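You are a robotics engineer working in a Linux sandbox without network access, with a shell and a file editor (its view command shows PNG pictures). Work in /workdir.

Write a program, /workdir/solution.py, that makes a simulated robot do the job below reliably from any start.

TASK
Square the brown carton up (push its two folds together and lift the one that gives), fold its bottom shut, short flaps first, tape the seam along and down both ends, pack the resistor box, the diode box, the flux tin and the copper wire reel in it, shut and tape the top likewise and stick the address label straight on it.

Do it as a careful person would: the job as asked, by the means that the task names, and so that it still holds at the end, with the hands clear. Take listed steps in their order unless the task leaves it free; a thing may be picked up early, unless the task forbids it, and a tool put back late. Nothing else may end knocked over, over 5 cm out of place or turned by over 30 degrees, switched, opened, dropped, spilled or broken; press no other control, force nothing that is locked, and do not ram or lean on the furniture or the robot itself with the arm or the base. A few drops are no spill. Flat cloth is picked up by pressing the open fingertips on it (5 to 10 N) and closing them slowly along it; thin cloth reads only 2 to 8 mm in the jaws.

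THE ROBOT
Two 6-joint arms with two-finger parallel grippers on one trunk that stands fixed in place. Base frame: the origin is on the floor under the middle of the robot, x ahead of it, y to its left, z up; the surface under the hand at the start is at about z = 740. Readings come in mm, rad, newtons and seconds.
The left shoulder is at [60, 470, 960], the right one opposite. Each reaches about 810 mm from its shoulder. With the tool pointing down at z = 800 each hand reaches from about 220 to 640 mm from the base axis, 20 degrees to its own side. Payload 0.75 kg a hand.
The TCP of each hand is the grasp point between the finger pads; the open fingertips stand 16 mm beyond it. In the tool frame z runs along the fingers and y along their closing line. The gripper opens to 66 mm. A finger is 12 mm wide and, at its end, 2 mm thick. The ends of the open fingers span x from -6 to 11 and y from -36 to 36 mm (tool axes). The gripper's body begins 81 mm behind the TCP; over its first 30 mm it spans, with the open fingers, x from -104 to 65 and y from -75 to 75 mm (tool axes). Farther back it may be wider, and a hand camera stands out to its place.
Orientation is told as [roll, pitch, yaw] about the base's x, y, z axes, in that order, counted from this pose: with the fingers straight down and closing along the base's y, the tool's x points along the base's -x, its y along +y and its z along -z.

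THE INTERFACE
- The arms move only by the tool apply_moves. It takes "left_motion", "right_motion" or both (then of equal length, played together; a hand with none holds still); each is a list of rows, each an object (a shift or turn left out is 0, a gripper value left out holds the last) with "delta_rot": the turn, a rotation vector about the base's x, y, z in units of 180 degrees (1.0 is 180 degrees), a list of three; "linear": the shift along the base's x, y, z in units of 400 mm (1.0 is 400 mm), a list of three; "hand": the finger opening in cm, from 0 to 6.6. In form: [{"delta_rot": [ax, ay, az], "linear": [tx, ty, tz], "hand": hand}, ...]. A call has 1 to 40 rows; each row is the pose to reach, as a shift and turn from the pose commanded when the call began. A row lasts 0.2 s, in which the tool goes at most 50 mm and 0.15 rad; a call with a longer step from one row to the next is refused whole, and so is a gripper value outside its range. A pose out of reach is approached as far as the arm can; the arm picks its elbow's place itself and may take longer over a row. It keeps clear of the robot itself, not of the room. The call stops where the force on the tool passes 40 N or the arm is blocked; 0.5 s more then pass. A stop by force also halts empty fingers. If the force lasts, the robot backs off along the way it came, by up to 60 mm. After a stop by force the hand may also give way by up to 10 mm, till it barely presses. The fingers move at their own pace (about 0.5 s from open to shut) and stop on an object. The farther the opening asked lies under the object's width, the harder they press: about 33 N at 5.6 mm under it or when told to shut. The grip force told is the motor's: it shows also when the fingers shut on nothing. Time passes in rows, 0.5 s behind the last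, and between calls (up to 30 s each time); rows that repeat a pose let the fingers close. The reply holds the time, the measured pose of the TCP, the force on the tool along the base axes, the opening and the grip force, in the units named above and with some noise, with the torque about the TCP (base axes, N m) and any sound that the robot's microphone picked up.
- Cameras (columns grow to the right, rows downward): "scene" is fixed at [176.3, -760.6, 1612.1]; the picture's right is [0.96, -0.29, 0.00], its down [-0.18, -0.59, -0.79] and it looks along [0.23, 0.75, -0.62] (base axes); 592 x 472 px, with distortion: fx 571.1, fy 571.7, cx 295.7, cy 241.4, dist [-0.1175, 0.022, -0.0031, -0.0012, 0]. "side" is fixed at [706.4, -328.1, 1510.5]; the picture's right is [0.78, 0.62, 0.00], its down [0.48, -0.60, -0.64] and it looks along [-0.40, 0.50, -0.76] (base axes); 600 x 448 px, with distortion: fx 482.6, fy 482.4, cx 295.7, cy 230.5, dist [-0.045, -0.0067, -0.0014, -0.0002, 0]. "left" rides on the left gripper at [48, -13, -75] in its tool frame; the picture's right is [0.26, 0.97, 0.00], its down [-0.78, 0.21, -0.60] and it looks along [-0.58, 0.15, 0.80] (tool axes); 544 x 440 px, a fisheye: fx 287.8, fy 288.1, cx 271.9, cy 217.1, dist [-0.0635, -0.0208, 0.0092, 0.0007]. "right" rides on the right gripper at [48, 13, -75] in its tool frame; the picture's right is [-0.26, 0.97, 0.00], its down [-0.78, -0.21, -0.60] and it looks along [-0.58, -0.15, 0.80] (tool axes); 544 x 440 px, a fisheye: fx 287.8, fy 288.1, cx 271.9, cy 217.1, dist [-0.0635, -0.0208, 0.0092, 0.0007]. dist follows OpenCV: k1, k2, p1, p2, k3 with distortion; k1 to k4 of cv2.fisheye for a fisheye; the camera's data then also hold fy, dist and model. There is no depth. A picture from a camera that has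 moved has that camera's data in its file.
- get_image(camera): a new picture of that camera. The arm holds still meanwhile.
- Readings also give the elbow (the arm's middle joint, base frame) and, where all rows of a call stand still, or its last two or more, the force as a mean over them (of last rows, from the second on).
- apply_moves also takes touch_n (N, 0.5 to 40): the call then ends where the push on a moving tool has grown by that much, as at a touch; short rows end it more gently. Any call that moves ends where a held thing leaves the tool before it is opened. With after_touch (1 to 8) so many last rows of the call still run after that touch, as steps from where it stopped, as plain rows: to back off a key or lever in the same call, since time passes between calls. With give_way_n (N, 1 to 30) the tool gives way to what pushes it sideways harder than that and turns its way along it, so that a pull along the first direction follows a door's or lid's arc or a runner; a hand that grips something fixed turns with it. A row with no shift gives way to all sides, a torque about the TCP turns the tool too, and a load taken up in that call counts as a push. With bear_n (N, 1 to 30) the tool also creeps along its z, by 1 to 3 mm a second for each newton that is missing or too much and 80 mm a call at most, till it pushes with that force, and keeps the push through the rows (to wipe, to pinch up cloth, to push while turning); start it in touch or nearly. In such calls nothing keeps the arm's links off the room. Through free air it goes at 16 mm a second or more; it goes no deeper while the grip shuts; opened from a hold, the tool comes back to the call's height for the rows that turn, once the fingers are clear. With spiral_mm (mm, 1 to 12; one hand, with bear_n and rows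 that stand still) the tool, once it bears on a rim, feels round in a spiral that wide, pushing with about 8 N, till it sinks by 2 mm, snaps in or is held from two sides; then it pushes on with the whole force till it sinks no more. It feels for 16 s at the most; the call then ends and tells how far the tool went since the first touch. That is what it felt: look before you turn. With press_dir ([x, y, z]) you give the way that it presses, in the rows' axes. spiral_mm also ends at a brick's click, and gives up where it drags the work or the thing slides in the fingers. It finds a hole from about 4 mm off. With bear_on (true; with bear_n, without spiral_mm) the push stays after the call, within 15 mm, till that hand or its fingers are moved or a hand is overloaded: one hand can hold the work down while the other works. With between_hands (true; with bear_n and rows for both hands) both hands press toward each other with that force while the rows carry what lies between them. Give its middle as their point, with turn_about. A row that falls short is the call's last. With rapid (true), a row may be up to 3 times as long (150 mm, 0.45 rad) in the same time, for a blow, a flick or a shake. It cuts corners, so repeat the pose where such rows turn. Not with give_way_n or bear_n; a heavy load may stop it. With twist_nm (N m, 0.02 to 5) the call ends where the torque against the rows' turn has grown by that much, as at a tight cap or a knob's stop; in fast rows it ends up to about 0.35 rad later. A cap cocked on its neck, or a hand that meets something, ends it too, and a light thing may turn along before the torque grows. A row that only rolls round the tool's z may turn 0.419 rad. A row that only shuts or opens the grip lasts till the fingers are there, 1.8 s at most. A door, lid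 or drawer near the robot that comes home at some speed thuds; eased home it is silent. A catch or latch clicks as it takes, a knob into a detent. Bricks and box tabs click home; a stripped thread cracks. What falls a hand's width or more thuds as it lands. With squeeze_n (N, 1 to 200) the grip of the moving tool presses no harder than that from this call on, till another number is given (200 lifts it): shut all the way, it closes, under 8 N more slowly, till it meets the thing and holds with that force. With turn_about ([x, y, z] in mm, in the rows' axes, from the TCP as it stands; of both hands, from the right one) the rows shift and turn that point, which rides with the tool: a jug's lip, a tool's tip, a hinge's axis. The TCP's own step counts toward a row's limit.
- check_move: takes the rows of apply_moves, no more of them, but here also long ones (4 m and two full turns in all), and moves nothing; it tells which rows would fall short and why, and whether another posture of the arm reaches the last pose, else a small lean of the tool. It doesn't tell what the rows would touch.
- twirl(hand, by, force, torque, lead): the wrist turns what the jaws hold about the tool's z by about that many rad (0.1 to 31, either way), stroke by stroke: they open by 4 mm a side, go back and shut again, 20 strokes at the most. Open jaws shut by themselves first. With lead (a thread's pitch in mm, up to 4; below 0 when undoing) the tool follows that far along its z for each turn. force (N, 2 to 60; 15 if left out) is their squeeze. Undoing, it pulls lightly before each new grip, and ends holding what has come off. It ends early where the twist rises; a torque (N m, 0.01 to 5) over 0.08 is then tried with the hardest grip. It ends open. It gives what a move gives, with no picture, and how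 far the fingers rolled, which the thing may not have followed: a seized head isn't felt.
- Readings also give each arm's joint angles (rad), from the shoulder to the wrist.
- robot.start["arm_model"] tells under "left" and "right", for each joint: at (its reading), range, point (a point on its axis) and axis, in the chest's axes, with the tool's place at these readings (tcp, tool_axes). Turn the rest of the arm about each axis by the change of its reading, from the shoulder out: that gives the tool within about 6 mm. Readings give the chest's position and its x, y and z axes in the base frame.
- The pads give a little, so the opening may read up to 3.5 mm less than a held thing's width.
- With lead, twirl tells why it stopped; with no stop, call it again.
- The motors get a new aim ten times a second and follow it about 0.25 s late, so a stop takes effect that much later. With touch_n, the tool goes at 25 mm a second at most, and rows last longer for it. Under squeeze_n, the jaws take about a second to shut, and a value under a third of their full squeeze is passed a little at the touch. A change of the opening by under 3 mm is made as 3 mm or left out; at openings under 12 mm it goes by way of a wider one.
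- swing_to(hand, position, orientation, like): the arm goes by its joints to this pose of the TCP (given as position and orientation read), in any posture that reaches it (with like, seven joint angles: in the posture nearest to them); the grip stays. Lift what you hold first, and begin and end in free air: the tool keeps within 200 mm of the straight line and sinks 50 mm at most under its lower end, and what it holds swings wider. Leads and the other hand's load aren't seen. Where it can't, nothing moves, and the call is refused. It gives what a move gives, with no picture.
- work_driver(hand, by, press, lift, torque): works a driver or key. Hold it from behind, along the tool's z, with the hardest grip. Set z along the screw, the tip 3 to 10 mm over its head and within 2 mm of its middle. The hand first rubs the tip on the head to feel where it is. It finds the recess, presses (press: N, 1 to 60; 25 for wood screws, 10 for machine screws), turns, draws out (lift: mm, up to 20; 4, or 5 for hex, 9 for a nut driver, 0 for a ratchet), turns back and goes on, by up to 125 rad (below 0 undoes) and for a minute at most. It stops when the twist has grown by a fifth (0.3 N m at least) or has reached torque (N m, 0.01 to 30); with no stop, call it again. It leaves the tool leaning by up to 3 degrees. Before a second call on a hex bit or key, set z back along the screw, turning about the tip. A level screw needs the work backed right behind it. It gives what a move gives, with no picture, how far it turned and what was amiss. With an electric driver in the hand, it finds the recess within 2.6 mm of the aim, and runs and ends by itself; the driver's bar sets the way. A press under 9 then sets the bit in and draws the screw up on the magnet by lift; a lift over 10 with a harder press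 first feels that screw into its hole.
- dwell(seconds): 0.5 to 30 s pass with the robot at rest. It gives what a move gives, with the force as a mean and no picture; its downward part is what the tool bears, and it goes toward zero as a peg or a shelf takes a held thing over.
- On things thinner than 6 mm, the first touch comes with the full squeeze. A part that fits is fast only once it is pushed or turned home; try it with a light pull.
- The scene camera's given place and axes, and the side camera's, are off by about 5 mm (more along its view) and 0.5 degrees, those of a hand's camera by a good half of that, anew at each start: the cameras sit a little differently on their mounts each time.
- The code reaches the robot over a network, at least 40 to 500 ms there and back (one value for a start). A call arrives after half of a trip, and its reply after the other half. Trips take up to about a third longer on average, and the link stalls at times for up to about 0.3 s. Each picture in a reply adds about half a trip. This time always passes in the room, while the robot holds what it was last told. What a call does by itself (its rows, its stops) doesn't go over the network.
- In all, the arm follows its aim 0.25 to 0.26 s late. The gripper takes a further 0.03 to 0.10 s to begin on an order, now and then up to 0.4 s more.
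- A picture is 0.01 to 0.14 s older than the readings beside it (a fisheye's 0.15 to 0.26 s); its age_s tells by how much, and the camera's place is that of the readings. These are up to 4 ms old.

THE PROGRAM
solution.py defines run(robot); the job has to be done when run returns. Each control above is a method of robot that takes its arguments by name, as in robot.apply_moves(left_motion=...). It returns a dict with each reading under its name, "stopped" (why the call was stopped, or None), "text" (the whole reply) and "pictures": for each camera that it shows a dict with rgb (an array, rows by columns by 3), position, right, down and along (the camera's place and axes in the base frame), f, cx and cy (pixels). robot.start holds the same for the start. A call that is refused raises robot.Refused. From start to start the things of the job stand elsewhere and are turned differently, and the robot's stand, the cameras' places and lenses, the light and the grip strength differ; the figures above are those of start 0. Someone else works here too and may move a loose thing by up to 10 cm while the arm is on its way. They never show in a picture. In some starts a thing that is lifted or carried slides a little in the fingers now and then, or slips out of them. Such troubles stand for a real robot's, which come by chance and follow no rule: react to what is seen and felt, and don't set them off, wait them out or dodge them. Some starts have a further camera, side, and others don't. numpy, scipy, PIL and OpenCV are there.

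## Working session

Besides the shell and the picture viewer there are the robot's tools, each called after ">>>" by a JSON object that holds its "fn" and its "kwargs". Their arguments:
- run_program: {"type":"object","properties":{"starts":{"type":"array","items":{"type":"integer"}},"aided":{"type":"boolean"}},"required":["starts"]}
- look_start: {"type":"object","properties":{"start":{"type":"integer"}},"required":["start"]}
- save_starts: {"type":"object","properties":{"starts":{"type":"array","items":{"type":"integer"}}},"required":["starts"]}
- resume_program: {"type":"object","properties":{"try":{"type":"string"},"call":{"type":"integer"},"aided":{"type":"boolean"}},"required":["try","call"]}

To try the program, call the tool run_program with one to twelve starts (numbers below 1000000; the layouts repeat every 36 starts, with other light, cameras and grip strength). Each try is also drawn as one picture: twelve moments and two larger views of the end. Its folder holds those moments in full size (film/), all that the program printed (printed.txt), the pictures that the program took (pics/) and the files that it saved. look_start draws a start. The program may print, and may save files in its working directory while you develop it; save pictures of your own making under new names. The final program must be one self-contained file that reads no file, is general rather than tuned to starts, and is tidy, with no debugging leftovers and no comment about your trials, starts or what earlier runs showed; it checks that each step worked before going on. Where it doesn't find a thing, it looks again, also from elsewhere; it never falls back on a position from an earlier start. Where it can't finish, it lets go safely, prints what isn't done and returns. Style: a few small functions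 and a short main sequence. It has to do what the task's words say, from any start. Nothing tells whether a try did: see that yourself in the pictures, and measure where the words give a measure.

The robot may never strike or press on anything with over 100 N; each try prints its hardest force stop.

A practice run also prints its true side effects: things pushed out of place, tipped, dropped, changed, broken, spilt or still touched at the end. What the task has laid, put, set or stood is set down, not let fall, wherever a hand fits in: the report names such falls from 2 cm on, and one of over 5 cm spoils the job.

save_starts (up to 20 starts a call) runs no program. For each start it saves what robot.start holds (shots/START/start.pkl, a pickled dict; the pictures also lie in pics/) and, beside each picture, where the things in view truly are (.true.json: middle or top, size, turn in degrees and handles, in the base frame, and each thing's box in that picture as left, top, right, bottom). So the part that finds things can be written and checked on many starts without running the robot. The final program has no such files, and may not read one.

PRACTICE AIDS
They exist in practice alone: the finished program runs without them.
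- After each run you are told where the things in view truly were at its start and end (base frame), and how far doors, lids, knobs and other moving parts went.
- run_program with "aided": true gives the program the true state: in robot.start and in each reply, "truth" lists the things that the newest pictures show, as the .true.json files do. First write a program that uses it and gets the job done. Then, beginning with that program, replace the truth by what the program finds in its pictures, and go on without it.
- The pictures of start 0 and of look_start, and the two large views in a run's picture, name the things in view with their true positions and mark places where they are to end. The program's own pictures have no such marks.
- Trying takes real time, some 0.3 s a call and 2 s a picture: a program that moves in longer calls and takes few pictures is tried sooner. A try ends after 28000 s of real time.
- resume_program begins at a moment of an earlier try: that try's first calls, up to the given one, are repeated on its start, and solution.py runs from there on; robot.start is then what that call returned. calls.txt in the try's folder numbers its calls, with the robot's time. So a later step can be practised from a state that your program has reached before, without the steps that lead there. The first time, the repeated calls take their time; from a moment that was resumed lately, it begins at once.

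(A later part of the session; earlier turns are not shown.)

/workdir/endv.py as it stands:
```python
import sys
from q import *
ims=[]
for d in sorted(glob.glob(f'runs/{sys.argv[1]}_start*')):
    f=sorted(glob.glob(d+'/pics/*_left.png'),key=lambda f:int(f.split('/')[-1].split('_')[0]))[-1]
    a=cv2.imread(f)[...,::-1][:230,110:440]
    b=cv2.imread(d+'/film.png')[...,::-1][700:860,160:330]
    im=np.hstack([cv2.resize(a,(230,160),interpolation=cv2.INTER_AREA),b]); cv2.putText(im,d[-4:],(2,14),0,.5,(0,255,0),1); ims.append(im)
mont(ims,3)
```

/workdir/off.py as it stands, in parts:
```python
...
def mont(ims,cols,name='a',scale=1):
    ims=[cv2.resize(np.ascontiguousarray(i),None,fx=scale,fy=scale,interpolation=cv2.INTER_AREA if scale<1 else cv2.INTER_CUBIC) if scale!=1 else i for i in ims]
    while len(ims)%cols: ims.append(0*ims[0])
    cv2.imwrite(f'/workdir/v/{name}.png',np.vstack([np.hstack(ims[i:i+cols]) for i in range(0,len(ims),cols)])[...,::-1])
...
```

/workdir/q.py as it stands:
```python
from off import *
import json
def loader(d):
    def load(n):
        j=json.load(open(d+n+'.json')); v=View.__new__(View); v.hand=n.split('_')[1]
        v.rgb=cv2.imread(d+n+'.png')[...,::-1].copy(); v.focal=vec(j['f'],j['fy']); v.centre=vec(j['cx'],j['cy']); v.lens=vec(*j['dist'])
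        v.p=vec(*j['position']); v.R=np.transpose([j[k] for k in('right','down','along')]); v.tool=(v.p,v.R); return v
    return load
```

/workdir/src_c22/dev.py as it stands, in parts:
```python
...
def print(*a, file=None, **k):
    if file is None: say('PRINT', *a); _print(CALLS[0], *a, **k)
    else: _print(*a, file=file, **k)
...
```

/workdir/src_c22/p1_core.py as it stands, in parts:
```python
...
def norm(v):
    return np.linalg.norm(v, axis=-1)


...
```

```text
truly, at the start (base frame, mm): resistor box middle [333.0, 11.0, 755.0], turned -110.0 degrees; brown carton inside top [374.0, 343.0, 818.0], turned -98.0 degrees; diode box middle [483.0, -2.0, 754.0], turned -117.0 degrees; flux tin middle [413.0, -103.0, 753.0], turned -171.0 degrees; copper wire reel middle [315.0, -110.0, 756.0], turned 60.0 degrees; address label middle [585.0, -26.0, 815.0], turned -112.0 degrees; brown carton left wall middle [423.0, 372.0, 748.0], turned to 2.0 degrees (shut 90.0, open 0.0); brown carton left bottom flap middle [338.0, 384.0, 748.0], turned to 0.0 degrees (shut 90.0, open 0.0); brown carton left top flap middle [507.0, 361.0, 748.0], turned to 0.0 degrees (shut 90.0, open 0.0); brown carton front bottom flap middle [330.0, 349.0, 742.0], turned to 0.0 degrees (shut 90.0, open 0.0); brown carton front top flap middle [506.0, 326.0, 742.0], turned to 0.0 degrees (shut 90.0, open 0.0); red tape gun middle [430.0, 539.0, 769.0], turned -1.0 degrees; brown carton back wall middle [398.0, 189.0, 751.0], turned to 178.0 degrees (shut 90.0, open 0.0); brown carton back bottom flap middle [310.0, 201.0, 751.0], turned to 0.0 degrees (shut 90.0, open 0.0); brown carton back top flap middle [486.0, 177.0, 751.0], turned to 0.0 degrees (shut 90.0, open 0.0); brown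 carton right bottom flap middle [309.0, 165.0, 744.0], turned to -0.0 degrees (shut 90.0, open 0.0)
truly, at the end (base frame, mm): brown carton middle [421.0, 121.0, 792.0], turned -147.0 degrees; resistor box middle [371.0, 143.0, 761.0], turned -54.0 degrees; brown carton inside top [379.0, 185.0, 748.0], turned -147.0 degrees; diode box middle [421.0, 165.0, 760.0], turned -56.0 degrees; flux tin middle [321.0, 194.0, 760.0], turned 7.0 degrees; copper wire reel middle [366.0, 227.0, 762.0], turned -82.0 degrees; address label middle [395.0, 155.0, 845.0], turned -56.0 degrees; green banana plug middle [298.0, -225.0, 746.0], turned 90.0 degrees; red banana plug middle [360.0, -227.0, 746.0], turned 90.0 degrees; black banana plug middle [329.0, -192.0, 746.0], turned 90.0 degrees; blue banana plug middle [391.0, -189.0, 746.0], turned 90.0 degrees; brown carton back top flap middle [352.0, 214.0, 843.0], turned to 90.2 degrees (shut 90.0, open 0.0); yellow banana plug middle [422.0, -223.0, 746.0], turned 90.0 degrees; brown carton left top flap middle [439.0, 223.0, 834.0], turned to 97.0 degrees (shut 90.0, open 0.0); brown carton back wall middle [331.0, 246.0, 792.0], turned to 92.6 degrees (shut 90.0, open 0.0); red tape gun middle [435.0, 537.0, 769.0], turned 0.0 degrees
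truly, parts that move: brown carton left wall turns from 90 (shut) to 0 (open) degrees: 2 at the start, 2 to 135 on the way, 87.4 at the end; brown carton left bottom flap turns from 90 (shut) to 0 (open) degrees: 0 at the start, 0 to 165.6 on the way, 89.7 at the end; brown carton left top flap turns from 90 (shut) to 0 (open) degrees: 0 at the start, -8.2 to 165 on the way, 97 at the end; brown carton front bottom flap turns from 90 (shut) to 0 (open) degrees: 0 at the start, -1.5 to 90.5 on the way, 90 at the end; brown carton front top flap turns from 90 (shut) to 0 (open) degrees: 0 at the start, -96.8 to 90.5 on the way, 90.5 at the end; brown carton back wall turns from 90 (shut) to 0 (open) degrees: 178 at the start, 45 to 178 on the way, 92.6 at the end; brown carton back bottom flap turns from 90 (shut) to 0 (open) degrees: 0 at the start, -8.4 to 90.6 on the way, 90 at the end; brown carton back top flap turns from 90 (shut) to 0 (open) degrees: 0 at the start, -98.9 to 90.5 on the way, 90.2 at the end
pack the goods: it is not in the fingers
pack the goods: stopped in row 5 (left hand): the held thing left the tool; the commanded pose is now the measured one

start 4148: the program ran to its end; ended at 1613 s after 845 calls; force stops 0; side effects: none; picture: runs/148_start4148/film.png
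truly, at the start (base frame, mm): resistor box middle [318.0, 65.0, 755.0], turned -17.0 degrees; brown carton inside top [385.0, 353.0, 818.0], turned -95.0 degrees; diode box middle [423.0, 25.0, 754.0], turned -166.0 degrees; flux tin middle [453.0, -61.0, 753.0], turned 81.0 degrees; copper wire reel middle [332.0, -50.0, 756.0], turned 75.0 degrees; address label middle [565.0, -47.0, 815.0], turned -84.0 degrees; brown carton right bottom flap middle [328.0, 173.0, 744.0], turned to -0.0 degrees (shut 90.0, open 0.0); brown carton back bottom flap middle [327.0, 208.0, 751.0], turned to 0.0 degrees (shut 90.0, open 0.0); brown carton back wall middle [416.0, 200.0, 751.0], turned to 178.0 degrees (shut 90.0, open 0.0); black banana plug middle [329.0, -192.0, 746.0], turned 90.0 degrees; blue banana plug middle [391.0, -189.0, 746.0], turned 90.0 degrees; brown carton left bottom flap middle [348.0, 392.0, 748.0], turned to 0.0 degrees (shut 90.0, open 0.0); brown carton front bottom flap middle [341.0, 357.0, 742.0], turned to 0.0 degrees (shut 90.0, open 0.0); green banana plug middle [298.0, -225.0, 746.0], turned 90.0 degrees; red banana plug middle [360.0, -227.0, 746.0], turned 90.0 degrees; brown carton back top flap middle [504.0, 192.0, 751.0], turned to 0.0 degrees (shut 90.0, open 0.0)
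truly, at the end (base frame, mm): brown carton middle [419.0, 125.0, 792.0], turned -145.0 degrees; resistor box middle [368.0, 145.0, 761.0], turned -53.0 degrees; brown carton inside top [375.0, 188.0, 748.0], turned -145.0 degrees; diode box middle [422.0, 171.0, 760.0], turned -53.0 degrees; flux tin middle [318.0, 199.0, 760.0], turned -123.0 degrees; copper wire reel middle [361.0, 230.0, 761.0], turned -171.0 degrees; address label middle [390.0, 162.0, 845.0], turned -55.0 degrees; green banana plug middle [298.0, -225.0, 746.0], turned 90.0 degrees; red banana plug middle [360.0, -227.0, 746.0], turned 90.0 degrees; black banana plug middle [329.0, -192.0, 746.0], turned 90.0 degrees; blue banana plug middle [391.0, -189.0, 746.0], turned 90.0 degrees; yellow banana plug middle [422.0, -223.0, 746.0], turned 90.0 degrees; brown carton back top flap middle [348.0, 217.0, 843.0], turned to 90.2 degrees (shut 90.0, open 0.0); brown carton left top flap middle [434.0, 227.0, 834.0], turned to 97.1 degrees (shut 90.0, open 0.0); brown carton back wall middle [326.0, 248.0, 792.0], turned to 92.6 degrees (shut 90.0, open 0.0); red tape gun middle [440.0, 547.0, 769.0], turned 1.0 degrees
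truly, parts that move: brown carton right bottom flap turns from 90 (shut) to 0 (open) degrees: -0 at the start, -0 to 159.6 on the way, 89.7 at the end; brown carton back bottom flap turns from 90 (shut) to 0 (open) degrees: 0 at the start, -7.1 to 90.5 on the way, 90 at the end; brown carton back wall turns from 90 (shut) to 0 (open) degrees: 178 at the start, 45 to 178 on the way, 92.6 at the end; brown carton left bottom flap turns from 90 (shut) to 0 (open) degrees: 0 at the start, 0 to 163.2 on the way, 89.7 at the end; brown carton front bottom flap turns from 90 (shut) to 0 (open) degrees: 0 at the start, -1.5 to 90.4 on the way, 90 at the end; brown carton back top flap turns from 90 (shut) to 0 (open) degrees: 0 at the start, -95.6 to 90.5 on the way, 90.2 at the end; brown carton left wall turns from 90 (shut) to 0 (open) degrees: 2 at the start, 2 to 135 on the way, 87.4 at the end; brown carton right top flap turns from 90 (shut) to 0 (open) degrees: -0 at the start, -0 to 162.4 on the way, 97.4 at the end

start 4149: the program ran to its end; ended at 1751 s after 815 calls; force stops 0; side effects: none; picture: runs/148_start4149/film.png
truly, at the start (base frame, mm): resistor box middle [339.0, 12.0, 755.0], turned -132.0 degrees; brown carton inside top [381.0, 337.0, 818.0], turned -78.0 degrees; diode box middle [473.0, 32.0, 754.0], turned 82.0 degrees; flux tin middle [453.0, -99.0, 753.0], turned 80.0 degrees; copper wire reel middle [326.0, -87.0, 756.0], turned -91.0 degrees; address label middle [573.0, -23.0, 815.0], turned -108.0 degrees; brown carton left bottom flap middle [334.0, 363.0, 748.0], turned to 0.0 degrees (shut 90.0, open 0.0); brown carton right bottom flap middle [380.0, 148.0, 744.0], turned to -0.0 degrees (shut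 90.0, open 0.0); black banana plug middle [329.0, -192.0, 746.0], turned 90.0 degrees; blue banana plug middle [391.0, -189.0, 746.0], turned 90.0 degrees; brown carton left wall middle [417.0, 381.0, 748.0], turned to 2.0 degrees (shut 90.0, open 0.0); brown carton front bottom flap middle [338.0, 328.0, 742.0], turned to 0.0 degrees (shut 90.0, open 0.0); brown carton back bottom flap middle [369.0, 181.0, 751.0], turned to 0.0 degrees (shut 90.0, open 0.0); red banana plug middle [360.0, -227.0, 746.0], turned 90.0 degrees; green banana plug middle [298.0, -225.0, 746.0], turned 90.0 degrees; yellow banana plug middle [422.0, -223.0, 746.0], turned 90.0 degrees
truly, at the end (base frame, mm): brown carton middle [420.0, 114.0, 792.0], turned -147.0 degrees; resistor box middle [366.0, 139.0, 761.0], turned -59.0 degrees; brown carton inside top [379.0, 179.0, 748.0], turned -147.0 degrees; diode box middle [420.0, 157.0, 760.0], turned 125.0 degrees; flux tin middle [314.0, 187.0, 760.0], turned -119.0 degrees; copper wire reel middle [365.0, 225.0, 762.0], turned 21.0 degrees; address label middle [392.0, 146.0, 845.0], turned -57.0 degrees; green banana plug middle [298.0, -225.0, 746.0], turned 90.0 degrees; red banana plug middle [360.0, -227.0, 746.0], turned 90.0 degrees; black banana plug middle [329.0, -192.0, 746.0], turned 90.0 degrees; brown carton back top flap middle [352.0, 208.0, 843.0], turned to 90.3 degrees (shut 90.0, open 0.0); blue banana plug middle [391.0, -189.0, 746.0], turned 90.0 degrees; yellow banana plug middle [422.0, -223.0, 746.0], turned 90.0 degrees; brown carton left top flap middle [439.0, 215.0, 836.0], turned to 95.4 degrees (shut 90.0, open 0.0); brown carton back wall middle [332.0, 240.0, 792.0], turned to 92.6 degrees (shut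 90.0, open 0.0); red tape gun middle [419.0, 543.0, 769.0], turned -1.0 degrees
truly, parts that move: brown carton left bottom flap turns from 90 (shut) to 0 (open) degrees: 0 at the start, 0 to 166.6 on the way, 89.7 at the end; brown carton right bottom flap turns from 90 (shut) to 0 (open) degrees: -0 at the start, -0 to 168.7 on the way, 89.7 at the end; brown carton left wall turns from 90 (shut) to 0 (open) degrees: 2 at the start, 2 to 135 on the way, 87.4 at the end; brown carton front bottom flap turns from 90 (shut) to 0 (open) degrees: 0 at the start, -1.5 to 90.5 on the way, 90 at the end; brown carton back bottom flap turns from 90 (shut) to 0 (open) degrees: 0 at the start, -7.2 to 90.6 on the way, 90 at the end; brown carton back wall turns from 90 (shut) to 0 (open) degrees: 178 at the start, 45 to 178 on the way, 92.6 at the end; brown carton back top flap turns from 90 (shut) to 0 (open) degrees: 0 at the start, -96.8 to 90.6 on the way, 90.3 at the end; brown carton right top flap turns from 90 (shut) to 0 (open) degrees: -0 at the start, -0 to 165.2 on the way, 98.3 at the end
```

```bash
cd /workdir && python3 endv.py 148 && ls v/a.png
```

```text
v/a.png
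```

View /workdir/v/a.png

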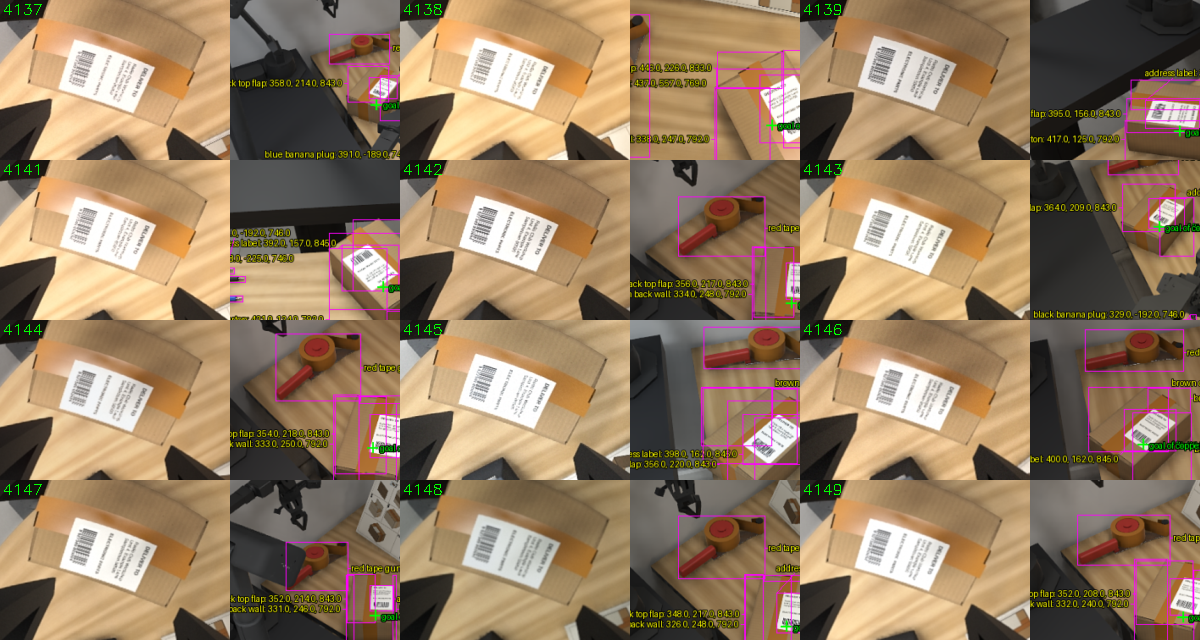

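```bash
cd /workdir && for s in 4139 4141 4143; do echo == $s; ls runs/148_start$s; ls runs/148_start$s/pics | wc -l; cat runs/148_start$s/printed.txt | head; done; ls runs/148_start4143/film; cat endv.py
```

```text
== 4139
calls.txt
film
film.png
pics
printed.txt
solution.py
246
== 4141
calls.txt
film
film.png
pics
printed.txt
solution.py
260
square the carton up: stopped in row 2 (right hand): the force on the tool passed its limit at 40 N (the readings are from after the stop); the commanded pose is now the measured one
== 4143
calls.txt
film
film.png
pics
printed.txt
solution.py
270
00_0s.png
01_55s.png
02_99s.png
03_173s.png
04_260s.png
05_413s.png
06_571s.png
07_834s.png
08_988s.png
09_1222s.png
10_1431s.png
11_1688s.png
import sys
from q import *
ims=[]
for d in sorted(glob.glob(f'runs/{sys.argv[1]}_start*')):
    f=sorted(glob.glob(d+'/pics/*_left.png'),key=lambda f:int(f.split('/')[-1].split('_')[0]))[-1]
    a=cv2.imread(f)[...,::-1][:230,110:440]
    b=cv2.imread(d+'/film.png')[...,::-1][700:860,160:330]
    im=np.hstack([cv2.resize(a,(230,160),interpolation=cv2.INTER_AREA),b]); cv2.putText(im,d[-4:],(2,14),0,.5,(0,255,0),1); ims.append(im)
mont(ims,3)
```

```bash
cd /workdir && grep -n "^def \|^class " solution.py | awk -F'[ (]' '{printf "%s ", $1" "$2}' | fold -w 200; echo; sed -n '/^def pack_all/,/^def [a-z_]*(.*$/p' solution.py | head -60
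```

```text
21:class Setback 25:class Unfinished 31:def vec 35:def norm 39:def sin 43:def cos 47:def turn 51:def turn_between 55:def aim 60:def at 65:def raised 72:def blend 76:def steps_between 80:class Place: 1
18:def chain 129:def forward 133:def inverse 147:def within_reach 153:def leeway 158:def weight_torques 167:def hand_balls 173:def arm_balls 192:def clearance 197:def joint_path 202:def route 228:clas
s Arm: 357:class Rig: 439:class View: 470:def photograph 476:def features 486:def matches 505:def fit_errors 549:def carton_at 557:def beside 563:def carton_plates 584:def edges_of 589:def block_of 59
6:def outline 611:def gun_axes 616:def hanging 632:def blurred 636:def sample 644:def hues 650:def blind_spots 657:def table_colour 663:def prepare 674:def tint_maps 681:def on_edges 691:def strokes 6
98:def rectangle 703:def circle 709:def good_patterns 752:def tipped_gun 765:def pattern_score 780:def best_of 785:def search 798:def round_about 802:def placed 809:def in_hand 815:def locate 825:def 
locate_good 833:def fit_good 837:def fit_packed 841:def fit_label 845:def fit_stuck 850:def fit_gun 861:def fit_grip 872:def in_sight 881:def shares 890:def carton_score 904:def merit 908:def align 91
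4:def refine 937:def half_open 948:def fit_carton 967:def tape_seen 985:def viewpoint 996:def look 1000:def looks 1011:def first_found 1019:def survey 1027:def find_good 1033:def find_goods 1038:def u
npacked 1045:def find_label 1055:def find_stuck_label 1060:def find_gun 1068:def find_gun_in_hand 1074:def find_carton 1085:def untaped 1098:def require 1103:def withdraw 1114:def release 1129:def ste
p 1145:def calibrate 1163:def grasp 1170:def behind 1175:def fixtures 1180:def obstacles 1184:def best_grasp 1199:def slide 1209:def best_press 1222:def draw_out 1237:def straddle 1250:def pick 1274:d
ef set_down 1284:def put_good_back 1292:def flat_spot 1297:def in_the_way 1304:def is_awkward 1310:def parking_spot 1328:def park 1344:def find_things 1351:def clear_table 1364:def drag 1375:def lay_r
eady 1386:def fold_cage 1393:def press_in 1402:def cage_folds 1433:def press_folds 1448:def pop 1457:def reopen 1482:def overfold 1500:def square_up 1513:def stand_up 1540:def on_flap 1548:def fold 15
57:def expect 1561:def clamp 1573:def unclamp 1579:def crease 1599:def stand_on_top 1607:def push_shorts_singly 1629:def push_shorts 1640:def fold_shorts 1652:def fold_longs 1668:def on_wall 1674:def 
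squeeze 1678:def sidestep 1684:def shove 1696:def steer 1711:def sweep 1724:def nudge 1739:def line_up 1755:def tip_over 1784:def stand_on_bottom 1794:def splay 1812:def haul 1823:def pack 1833:def pa
ck_goods 1846:def pack_all 1855:def hold_down 1866:def gun_arc 1874:def round_gun 1879:def room_to_raise 1886:def roomy_spot 1897:def gun_move 1908:def reach_gun 1927:def take_gun 1951:def put_gun_bac
k 1979:def is_home 1987:def return_gun 1995:def roll_tape 2044:def tape 2063:def shut 2071:def label_pose 2077:def pinch_label 2088:def take_label 2097:def lay_label 2117:def stick_label 2132:def run 
def pack_all(g):
    splay(g)
    haul(g, 285, 5)
    pack_goods(g)
    haul(g, 184, 30)


# ---------------------------------------------------------------- taping

def hold_down(g, box):
```

```bash
cd /workdir && sed -n 1038,1045p solution.py; sed -n 1790,1853p solution.py; grep -n "get_image" runs/148_start4143/calls.txt | awk '{print $1,$2,$3,$4,$5,$6}' | sed -n '150,215p' | tr '\n' ';' | cut -c1-1500; head -3 runs/148_start4143/calls.txt | cut -c1-200; ls runs/148_start4143/pics | head -5; cat q.py | head -30
```

```text
def unpacked(g):
    """Strike off the goods that are seen in the carton, and return the rest."""
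    views = next(looks(g, {LEFT: (find_carton(g).point(0, 0, -20), 260, -40, 0)}))
    g.known = {name: good for name, good in g.known.items() if not fit_packed(g, name, views)}
    return g.known


def find_label(g):

# ---------------------------------------------------------------- packing

@step('open the long flaps wide')
def splay(g):
    box = find_carton(g)

    def station(angle, off):
        return {LEFT: on_flap(box, 'left', angle, -off, aim(0, -10), 56),
                RIGHT: on_flap(box, 'right', angle, -off, aim(5, 45), 56)}

    start = max(box.shape['left'], box.shape['right'])
    g.travel(raised(station(start, 28), 70), 0)
    g.go(raised(station(start, 28), 35), exact=True)
    g.go(station(start, 25), *[station(angle, 3) for angle in np.linspace(start, -100, 11)], mm=6, hold=10)
    g.go(station(-70, 8), station(-50, 8), raised(station(-40, 20), 70), mm=10)
    expect(g, left=-50, right=-50)
    box = find_carton(g)
    require(max(box.shape['left'], box.shape['right']) < -40, 'they spring back')


@step('move the open carton')
def haul(g, y, yaw):
    box = find_carton(g)
    side = np.sign(y - box.p[1])
    sweep(g, box, sidestep(box, y, yaw), 75 * side, side)
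    require(abs(find_carton(g).p[1] - y) < 15, 'it does not follow')


# Each good's place along the carton, out of the short flaps' sweep, and the long wall that it goes to.
SLOTS = dict(zip(GOODS, ((-34, -1), (34, -1), (-40, 1), (27, 1))))


def pack(g, name):
    (length, width, height), (x, side), box = GOODS[name], SLOTS[name], find_carton(g)
    pick(g, g.left, name)
    g.left.rise(955)
    tip = x, side * (76 - length / 2 + (length - width) / 3), 748 + height - 14 - box.p[2]
    set_down(g.left, box.pose(tip, turn(Y, -10 * np.sign(x)) @ aim(90 * side - 12 * (side > 0), 20)), 190)
    expect(g)


@step('pack the goods', tries=6)
def pack_goods(g):
    def room(name):
        return min(best_grasp(LEFT, g.known[name], obstacles(g, name))[0], 2)

    find_label(g)
    while unpacked(g):
        find_goods(g)
        name = max(g.known, key=room)
        if room(name) < 0:
            park(g, name, (390, 10))
        pack(g, name)


def pack_all(g):
    splay(g)
    haul(g, 285, 5)
    pack_goods(g)
    haul(g, 184, 30)


# ---------------------------------------------------------------- taping
1 0.8 s swing_to
2 1.6 s swing_to
3 3.9 s apply_moves
000_left.json
000_left.png
000_right.json
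000_right.png
000_scene.json
from off import *
import json
def loader(d):
    def load(n):
        j=json.load(open(d+n+'.json')); v=View.__new__(View); v.hand=n.split('_')[1]
        v.rgb=cv2.imread(d+n+'.png')[...,::-1].copy(); v.focal=vec(j['f'],j['fy']); v.centre=vec(j['cx'],j['cy']); v.lens=vec(*j['dist'])
        v.p=vec(*j['position']); v.R=np.transpose([j[k] for k in('right','down','along')]); v.tool=(v.p,v.R); return v
    return load
```

```bash
cd /workdir && cat > packv.py <<'E'
import sys, glob, json, cv2, numpy as np
from q import *
ims=[]
for d in sorted(glob.glob(f'runs/{sys.argv[1]}_start*')):
    best=None
    for f in sorted(glob.glob(d+'/pics/*_left.json'),key=lambda f:int(f.split('/')[-1].split('_')[0])):
        j=json.load(open(f)); p=np.array(j['position']); a=np.array(j['along'])
        if a[2]<-0.985:
            hit=p+a*(772-p[2])/a[2]
            if abs(hit[1]-285)<25 and abs(p[2]-1032)<25: best=f
    if best is None: print(d,'none'); continue
    a=cv2.imread(best[:-4]+'png')[...,::-1][120:320,150:400]
    im=cv2.resize(a,(300,240)); cv2.putText(im,d[-4:]+' '+best.split('/')[-1][:3],(2,14),0,.5,(0,255,0),1); ims.append(im)
mont(ims,4)
E
python3 packv.py 148
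```

```text
runs/148_start4137 none
runs/148_start4138 none
runs/148_start4139 none
runs/148_start4141 none
runs/148_start4142 none
runs/148_start4143 none
runs/148_start4144 none
runs/148_start4145 none
runs/148_start4146 none
runs/148_start4147 none
runs/148_start4148 none
runs/148_start4149 noneTraceback (most recent call last):
  File "/workdir/packv.py", line 14, in <module>
    mont(ims,4)
    ~~~~^^^^^^^
  File "/workdir/off.py", line 15, in mont
    cv2.imwrite(f'/workdir/v/{name}.png',np.vstack([np.hstack(ims[i:i+cols]) for i in range(0,len(ims),cols)])[...,::-1])
                                         ~~~~~~~~~^^^^^^^^^^^^^^^^^^^^^^^^^^^^^^^^^^^^^^^^^^^^^^^^^^^^^^^^^^^^
    return _nx.concatenate(arrs, 0, dtype=dtype, casting=casting)
           ~~~~~~~~~~~~~~~^^^^^^^^^^^^^^^^^^^^^^^^^^^^^^^^^^^^^^^
ValueError: need at least one array to concatenate
```

View /workdir/v/a.png

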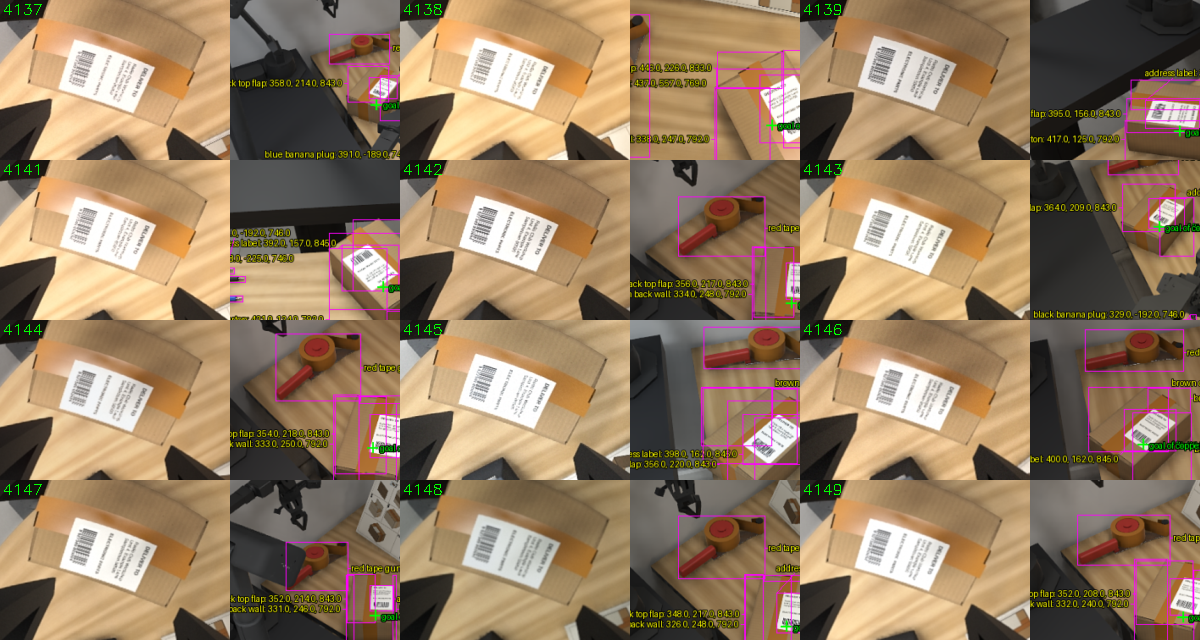

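```bash
cd /workdir && sed -n 983,1010p solution.py; python3 - <<'E'
import glob,json,numpy as np
for f in sorted(glob.glob('runs/148_start4143/pics/*_left.json'),key=lambda f:int(f.split('/')[-1].split('_')[0])):
    j=json.load(open(f)); p=np.array(j['position']); a=np.array(j['along'])
    hit=p+a*(772-p[2])/a[2]
    n=int(f.split('/')[-1].split('_')[0])
    if abs(hit[1]-285)<40: print(n,p.round(),a.round(2),hit.round())
E
```

```text
def viewpoint(arm, point, distance, heading, tilt):
    """A free pose, near the one wished for, whose camera has the point clear of the fingers."""
    room = arm.gauge()

    def pose(way):
        return at(point, aim(heading + way[0], tilt + way[1]), CAMERA + (distance + way[2]) * CLEAR_SIGHT)

    ways = itertools.product((0, -15, 15, -30, 30), (0, -10, 10, 20), (0, 50))
    return pose(max(ways, key=lambda way: min(room(inverse(arm.hand, pose(way))), 35) - norm(way) / 8))


def look(arm):
    return prepare(photograph(arm), arm.blind, arm.table)


def looks(g, sights):
    """Pictures of the free hands from their sights, and then from elsewhere, as long as asked for."""
    for shift in (0, 30, -30):
        hands = [hand for hand in sights if hand not in g.holding]
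        for hand in hands:
            point, distance, heading, tilt = sights[hand]
            pose = viewpoint(g.arms[hand], point, distance + abs(shift), heading + shift, tilt)
            g.arms[hand].travel(pose, OPEN)
        yield [look(g.arms[hand]) for hand in hands]


52 [ 501.  475. 1068.] [ 0.26 -0.5  -0.83] [595. 298. 772.]
```

```bash
cd /workdir && python3 - <<'E'
import glob,json,numpy as np
for f in sorted(glob.glob('runs/148_start4143/pics/*_left.json'),key=lambda f:int(f.split('/')[-1].split('_')[0]))[38:72]:
    j=json.load(open(f)); p=np.array(j['position']); a=np.array(j['along'])
    print(f.split('/')[-1][:3],p.round().astype(int),a.round(2),end=' | ')
E
```

```text
443 [ 309  435 1163] [ 0.43 -0.79 -0.44] | 449 [ 523  395 1114] [-0.17 -0.88 -0.45] | 461 [ 304  453 1162] [ 0.43 -0.79 -0.44] | 482 [ 283  453 1189] [ 0.43 -0.79 -0.44] | 501 [ 308  435 1161] [ 0.43 -0.79 -0.45] | 515 [ 312  440 1159] [ 0.43 -0.78 -0.45] | 527 [ 274  543 1161] [ 0.44 -0.78 -0.44] | 535 [ 283  314 1071] [ 0.56 -0.24 -0.79] | 540 [432  94 934] [ 0.22 -0.82 -0.53] | 560 [ 270  541 1162] [ 0.44 -0.78 -0.44] | 565 [ 283  315 1070] [ 0.56 -0.24 -0.79] | 569 [ 362  247 1131] [ 0.6  -0.44 -0.67] | 576 [255 -40 938] [ 0.69 -0.45 -0.57] | 595 [ 271  542 1162] [ 0.44 -0.78 -0.44] | 600 [ 284  316 1071] [ 0.56 -0.24 -0.79] | 605 [ 362  247 1132] [ 0.6  -0.44 -0.67] | 632 [ 362  248 1131] [ 0.6  -0.44 -0.67] | 638 [282  -8 934] [ 0.79  0.18 -0.59] | 661 [ 269  542 1162] [ 0.44 -0.78 -0.44] | 666 [ 283  316 1071] [ 0.56 -0.24 -0.79] | 670 [ 362  248 1133] [ 0.6  -0.44 -0.67] | 676 [400  40 900] [ 0.25 -0.92 -0.29] | 698 [ 271  542 1161] [ 0.44 -0.78 -0.44] | 703 [ 283  316 1071] [ 0.56 -0.24 -0.8 ] | 713 [ 303  438 1159] [ 0.43 -0.79 -0.44] | 728 [ 298  435 1147] [ 0.43 -0.78 -0.45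] | 747 [ 298  436 1147] [ 0.43 -0.78 -0.45] | 766 [ 298  439 1147] [ 0.43 -0.78 -0.45] | 779 [ 300  439 1152] [ 0.43 -0.79 -0.44] | 793 [ 302  440 1154] [ 0.43 -0.79 -0.44] | 803 [ 304  438 1125] [ 0.44 -0.78 -0.44] | 806 [ 219  323 1193] [ 0.66 -0.42 -0.62] | 809 [ 329  484 1079] [ 0.57  0.33 -0.75] | 822 [ 428  442 1228] [ 0.6  -0.73 -0.34] | 
```

```bash
cd /workdir && cat > packv.py <<'E'
import sys, glob, json, cv2, numpy as np
from q import *
ims=[]
for d in sorted(glob.glob(f'runs/{sys.argv[1]}_start*')):
    best=None
    for f in sorted(glob.glob(d+'/pics/*_left.json'),key=lambda f:int(f.split('/')[-1].split('_')[0])):
        j=json.load(open(f)); p=np.array(j['position']); a=np.array(j['along'])
        if np.linalg.norm(a-[.56,-.24,-.79])<.1 and np.linalg.norm(p-[283,315,1071])<45: best=f
    if best is None: print(d,'none'); continue
    a=cv2.imread(best[:-4]+'png')[...,::-1][0:240,130:430]
    im=cv2.resize(a,(300,240)); cv2.putText(im,d[-4:]+' '+best.split('/')[-1][:3],(2,14),0,.5,(0,255,0),1); ims.append(im)
mont(ims,4)
E
python3 packv.py 148
```

```text
(no output)
```

View /workdir/v/a.png

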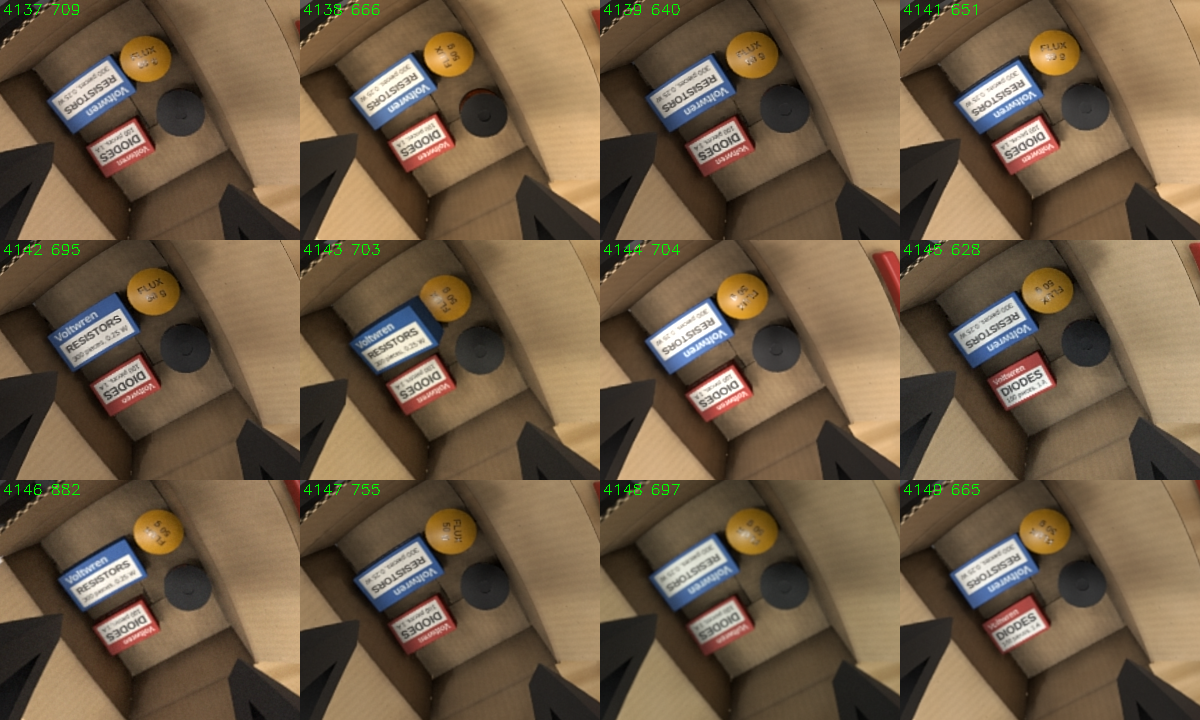

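>>> {"fn": "run_program", "kwargs": {"starts": [4150,4151,4152,4153,4154,4155,4156,4157,4158,4159,4160,4161]}}

```text
start 4150: the program ran to its end; ended at 1715 s after 789 calls; force stops 0; side effects: none; picture: runs/149_start4150/film.png
truly, at the start (base frame, mm): resistor box middle [327.0, 12.0, 755.0], turned -165.0 degrees; brown carton inside top [353.0, 342.0, 818.0], turned -92.0 degrees; diode box middle [430.0, -3.0, 754.0], turned -24.0 degrees; flux tin middle [439.0, -119.0, 753.0], turned -100.0 degrees; copper wire reel middle [298.0, -91.0, 756.0], turned 58.0 degrees; address label middle [556.0, -49.0, 815.0], turned -118.0 degrees; brown carton left wall middle [399.0, 376.0, 748.0], turned to 2.0 degrees (shut 90.0, open 0.0); brown carton left bottom flap middle [314.0, 379.0, 748.0], turned to 0.0 degrees (shut 90.0, open 0.0); brown carton left top flap middle [484.0, 372.0, 748.0], turned to 0.0 degrees (shut 90.0, open 0.0); brown carton front bottom flap middle [309.0, 344.0, 742.0], turned to 0.0 degrees (shut 90.0, open 0.0); brown carton front top flap middle [486.0, 337.0, 742.0], turned to 0.0 degrees (shut 90.0, open 0.0); red tape gun middle [429.0, 537.0, 769.0], turned 0.0 degrees; brown carton back wall middle [392.0, 191.0, 751.0], turned to 178.0 degrees (shut 90.0, open 0.0); brown carton back bottom flap middle [303.0, 194.0, 751.0], turned to 0.0 degrees (shut 90.0, open 0.0); brown carton back top flap middle [481.0, 187.0, 751.0], turned to 0.0 degrees (shut 90.0, open 0.0); brown carton right wall middle [390.0, 156.0, 744.0], turned to 2.0 degrees (shut 90.0, open 0.0)
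truly, at the end (base frame, mm): brown carton middle [423.0, 119.0, 792.0], turned -146.0 degrees; resistor box middle [371.0, 138.0, 761.0], turned 125.0 degrees; brown carton inside top [380.0, 183.0, 748.0], turned -146.0 degrees; diode box middle [426.0, 168.0, 760.0], turned -54.0 degrees; flux tin middle [325.0, 193.0, 760.0], turned 55.0 degrees; copper wire reel middle [372.0, 225.0, 762.0], turned 169.0 degrees; address label middle [396.0, 150.0, 845.0], turned -56.0 degrees; green banana plug middle [298.0, -224.0, 746.0], turned 90.0 degrees; red banana plug middle [360.0, -226.0, 746.0], turned 90.0 degrees; black banana plug middle [329.0, -191.0, 746.0], turned 90.0 degrees; brown carton back top flap middle [353.0, 211.0, 843.0], turned to 90.2 degrees (shut 90.0, open 0.0); blue banana plug middle [391.0, -188.0, 746.0], turned 90.0 degrees; yellow banana plug middle [422.0, -222.0, 746.0], turned 90.0 degrees; brown carton left top flap middle [439.0, 221.0, 836.0], turned to 95.5 degrees (shut 90.0, open 0.0); brown carton back wall middle [332.0, 243.0, 792.0], turned to 92.6 degrees (shut 90.0, open 0.0); red tape gun middle [431.0, 538.0, 769.0], turned -1.0 degrees
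truly, parts that move: brown carton left wall turns from 90 (shut) to 0 (open) degrees: 2 at the start, 2 to 135 on the way, 87.4 at the end; brown carton left bottom flap turns from 90 (shut) to 0 (open) degrees: 0 at the start, 0 to 164 on the way, 89.7 at the end; brown carton left top flap turns from 90 (shut) to 0 (open) degrees: 0 at the start, -7.8 to 164.5 on the way, 95.5 at the end; brown carton front bottom flap turns from 90 (shut) to 0 (open) degrees: 0 at the start, -1.2 to 90.5 on the way, 90 at the end; brown carton front top flap turns from 90 (shut) to 0 (open) degrees: 0 at the start, -97.8 to 90.5 on the way, 90.5 at the end; brown carton back wall turns from 90 (shut) to 0 (open) degrees: 178 at the start, 45 to 178 on the way, 92.6 at the end; brown carton back bottom flap turns from 90 (shut) to 0 (open) degrees: 0 at the start, -7.2 to 90.5 on the way, 90 at the end; brown carton back top flap turns from 90 (shut) to 0 (open) degrees: 0 at the start, -97.9 to 90.5 on the way, 90.2 at the end

start 4151: the program ran to its end; ended at 1662 s after 848 calls; force stops 0; side effects: none; picture: runs/149_start4151/film.png
truly, at the start (base frame, mm): resistor box middle [330.0, 131.0, 755.0], turned -6.0 degrees; brown carton inside top [471.0, 393.0, 818.0], turned -90.0 degrees; diode box middle [440.0, 62.0, 754.0], turned 129.0 degrees; flux tin middle [408.0, -56.0, 753.0], turned -114.0 degrees; copper wire reel middle [310.0, -6.0, 756.0], turned -13.0 degrees; address label middle [550.0, 47.0, 815.0], turned -80.0 degrees; blue banana plug middle [391.0, -139.0, 746.0], turned 90.0 degrees; black banana plug middle [329.0, -142.0, 746.0], turned 90.0 degrees; red banana plug middle [360.0, -177.0, 746.0], turned 90.0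 degrees; green banana plug middle [298.0, -175.0, 746.0], turned 90.0 degrees; yellow banana plug middle [422.0, -173.0, 746.0], turned 90.0 degrees; label feeder middle [575.0, 51.0, 777.0], turned -80.0 degrees; brown carton right bottom flap middle [432.0, 207.0, 744.0], turned to -0.0 degrees (shut 90.0, open 0.0); brown carton back bottom flap middle [427.0, 243.0, 751.0], turned to 0.0 degrees (shut 90.0, open 0.0); brown carton left bottom flap middle [430.0, 428.0, 748.0], turned to 0.0 degrees (shut 90.0, open 0.0); brown carton front bottom flap middle [426.0, 392.0, 742.0], turned to 0.0 degrees (shut 90.0, open 0.0)
truly, at the end (base frame, mm): brown carton middle [418.0, 123.0, 792.0], turned -146.0 degrees; resistor box middle [366.0, 142.0, 761.0], turned -55.0 degrees; brown carton inside top [375.0, 186.0, 748.0], turned -146.0 degrees; diode box middle [414.0, 165.0, 760.0], turned 121.0 degrees; flux tin middle [317.0, 198.0, 760.0], turned 85.0 degrees; copper wire reel middle [360.0, 229.0, 761.0], turned -124.0 degrees; address label middle [390.0, 158.0, 845.0], turned -56.0 degrees; green banana plug middle [298.0, -175.0, 746.0], turned 90.0 degrees; red banana plug middle [360.0, -177.0, 746.0], turned 90.0 degrees; brown carton back top flap middle [348.0, 215.0, 843.0], turned to 90.2 degrees (shut 90.0, open 0.0); black banana plug middle [329.0, -142.0, 746.0], turned 90.0 degrees; brown carton left top flap middle [434.0, 225.0, 835.0], turned to 96.3 degrees (shut 90.0, open 0.0); yellow banana plug middle [422.0, -173.0, 746.0], turned 90.0 degrees; blue banana plug middle [391.0, -139.0, 746.0], turned 90.0 degrees; brown carton back wall middle [326.0, 246.0, 792.0], turned to 92.6 degrees (shut 90.0, open 0.0); brown carton left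 wall middle [465.0, 247.0, 792.0], turned to 87.4 degrees (shut 90.0, open 0.0)
truly, parts that move: brown carton right bottom flap turns from 90 (shut) to 0 (open) degrees: -0 at the start, -0 to 162.8 on the way, 89.7 at the end; brown carton back bottom flap turns from 90 (shut) to 0 (open) degrees: 0 at the start, -6.8 to 90.5 on the way, 90 at the end; brown carton left bottom flap turns from 90 (shut) to 0 (open) degrees: 0 at the start, 0 to 166.7 on the way, 89.7 at the end; brown carton front bottom flap turns from 90 (shut) to 0 (open) degrees: 0 at the start, -1.5 to 90.5 on the way, 90 at the end; brown carton back wall turns from 90 (shut) to 0 (open) degrees: 178 at the start, 45 to 178 on the way, 92.6 at the end; brown carton left wall turns from 90 (shut) to 0 (open) degrees: 2 at the start, 2 to 135 on the way, 87.4 at the end; brown carton right wall turns from 90 (shut) to 0 (open) degrees: 2 at the start, 2 to 135 on the way, 87.4 at the end; brown carton left top flap turns from 90 (shut) to 0 (open) degrees: 0 at the start, -4.8 to 161.1 on the way, 96.3 at the end

start 4152: the program ran to its end; ended at 1706 s after 818 calls; force stops 0; side effects: none; picture: runs/149_start4152/film.png
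truly, at the start (base frame, mm): resistor box middle [322.0, 54.0, 755.0], turned -87.0 degrees; brown carton inside top [395.0, 395.0, 818.0], turned -90.0 degrees; diode box middle [410.0, 62.0, 754.0], turned -94.0 degrees; flux tin middle [455.0, -38.0, 753.0], turned -156.0 degrees; copper wire reel middle [320.0, -46.0, 756.0], turned -90.0 degrees; address label middle [545.0, 25.0, 815.0], turned -90.0 degrees; brown carton right bottom flap middle [355.0, 210.0, 744.0], turned to -0.0 degrees (shut 90.0, open 0.0); brown carton back bottom flap middle [351.0, 245.0, 751.0], turned to 0.0 degrees (shut 90.0, open 0.0); black banana plug middle [329.0, -142.0, 746.0], turned 90.0 degrees; brown carton right wall middle [440.0, 210.0, 744.0], turned to 2.0 degrees (shut 90.0, open 0.0); blue banana plug middle [391.0, -139.0, 746.0], turned 90.0 degrees; green banana plug middle [298.0, -175.0, 746.0], turned 90.0 degrees; brown carton back wall middle [440.0, 245.0, 751.0], turned to 178.0 degrees (shut 90.0, open 0.0); red banana plug middle [360.0, -177.0, 746.0], turned 90.0 degrees; brown carton left bottom flap middle [355.0, 430.0, 748.0], turned to 0.0 degrees (shut 90.0, open 0.0); brown carton front bottom flap middle [351.0, 395.0, 742.0], turned to 0.0 degrees (shut 90.0, open 0.0)
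truly, at the end (base frame, mm): brown carton middle [432.0, 121.0, 792.0], turned -146.0 degrees; resistor box middle [381.0, 144.0, 761.0], turned -56.0 degrees; diode box middle [433.0, 170.0, 760.0], turned -54.0 degrees; flux tin middle [335.0, 202.0, 759.0], turned -31.0 degrees; address label middle [406.0, 157.0, 845.0], turned -57.0 degrees; green banana plug middle [298.0, -175.0, 746.0], turned 90.0 degrees; brown carton back top flap middle [363.0, 214.0, 843.0], turned to 90.2 degrees (shut 90.0, open 0.0); red banana plug middle [360.0, -177.0, 746.0], turned 90.0 degrees; black banana plug middle [329.0, -142.0, 746.0], turned 90.0 degrees; brown carton left top flap middle [449.0, 223.0, 835.0], turned to 96.0 degrees (shut 90.0, open 0.0); yellow banana plug middle [422.0, -173.0, 746.0], turned 90.0 degrees; brown carton back wall middle [342.0, 245.0, 792.0], turned to 92.6 degrees (shut 90.0, open 0.0); blue banana plug middle [391.0, -139.0, 746.0], turned 90.0 degrees; brown carton front top flap middle [411.0, 153.0, 843.0], turned to 90.5 degrees (shut 90.0, open 0.0); brown carton left wall middle [480.0, 245.0, 792.0], turned to 87.4 degrees (shut 90.0, open 0.0); brown carton right top flap middle [324.0, 144.0, 834.0], turned to 98.4 degrees (shut 90.0, open 0.0)
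truly, parts that move: brown carton right bottom flap turns from 90 (shut) to 0 (open) degrees: -0 at the start, -0 to 168.2 on the way, 89.7 at the end; brown carton back bottom flap turns from 90 (shut) to 0 (open) degrees: 0 at the start, -7.9 to 90.5 on the way, 90 at the end; brown carton right wall turns from 90 (shut) to 0 (open) degrees: 2 at the start, 2 to 135 on the way, 87.4 at the end; brown carton back wall turns from 90 (shut) to 0 (open) degrees: 178 at the start, 45 to 178 on the way, 92.6 at the end; brown carton left bottom flap turns from 90 (shut) to 0 (open) degrees: 0 at the start, 0 to 164.1 on the way, 89.7 at the end; brown carton front bottom flap turns from 90 (shut) to 0 (open) degrees: 0 at the start, -1.5 to 90.5 on the way, 90 at the end; brown carton left wall turns from 90 (shut) to 0 (open) degrees: 2 at the start, 2 to 135 on the way, 87.4 at the end; brown carton right top flap turns from 90 (shut) to 0 (open) degrees: -0 at the start, -0 to 164.2 on the way, 98.4 at the end

start 4153: the program ran to its end; ended at 1658 s after 856 calls; force stops 0; side effects: none; picture: runs/149_start4153/film.png
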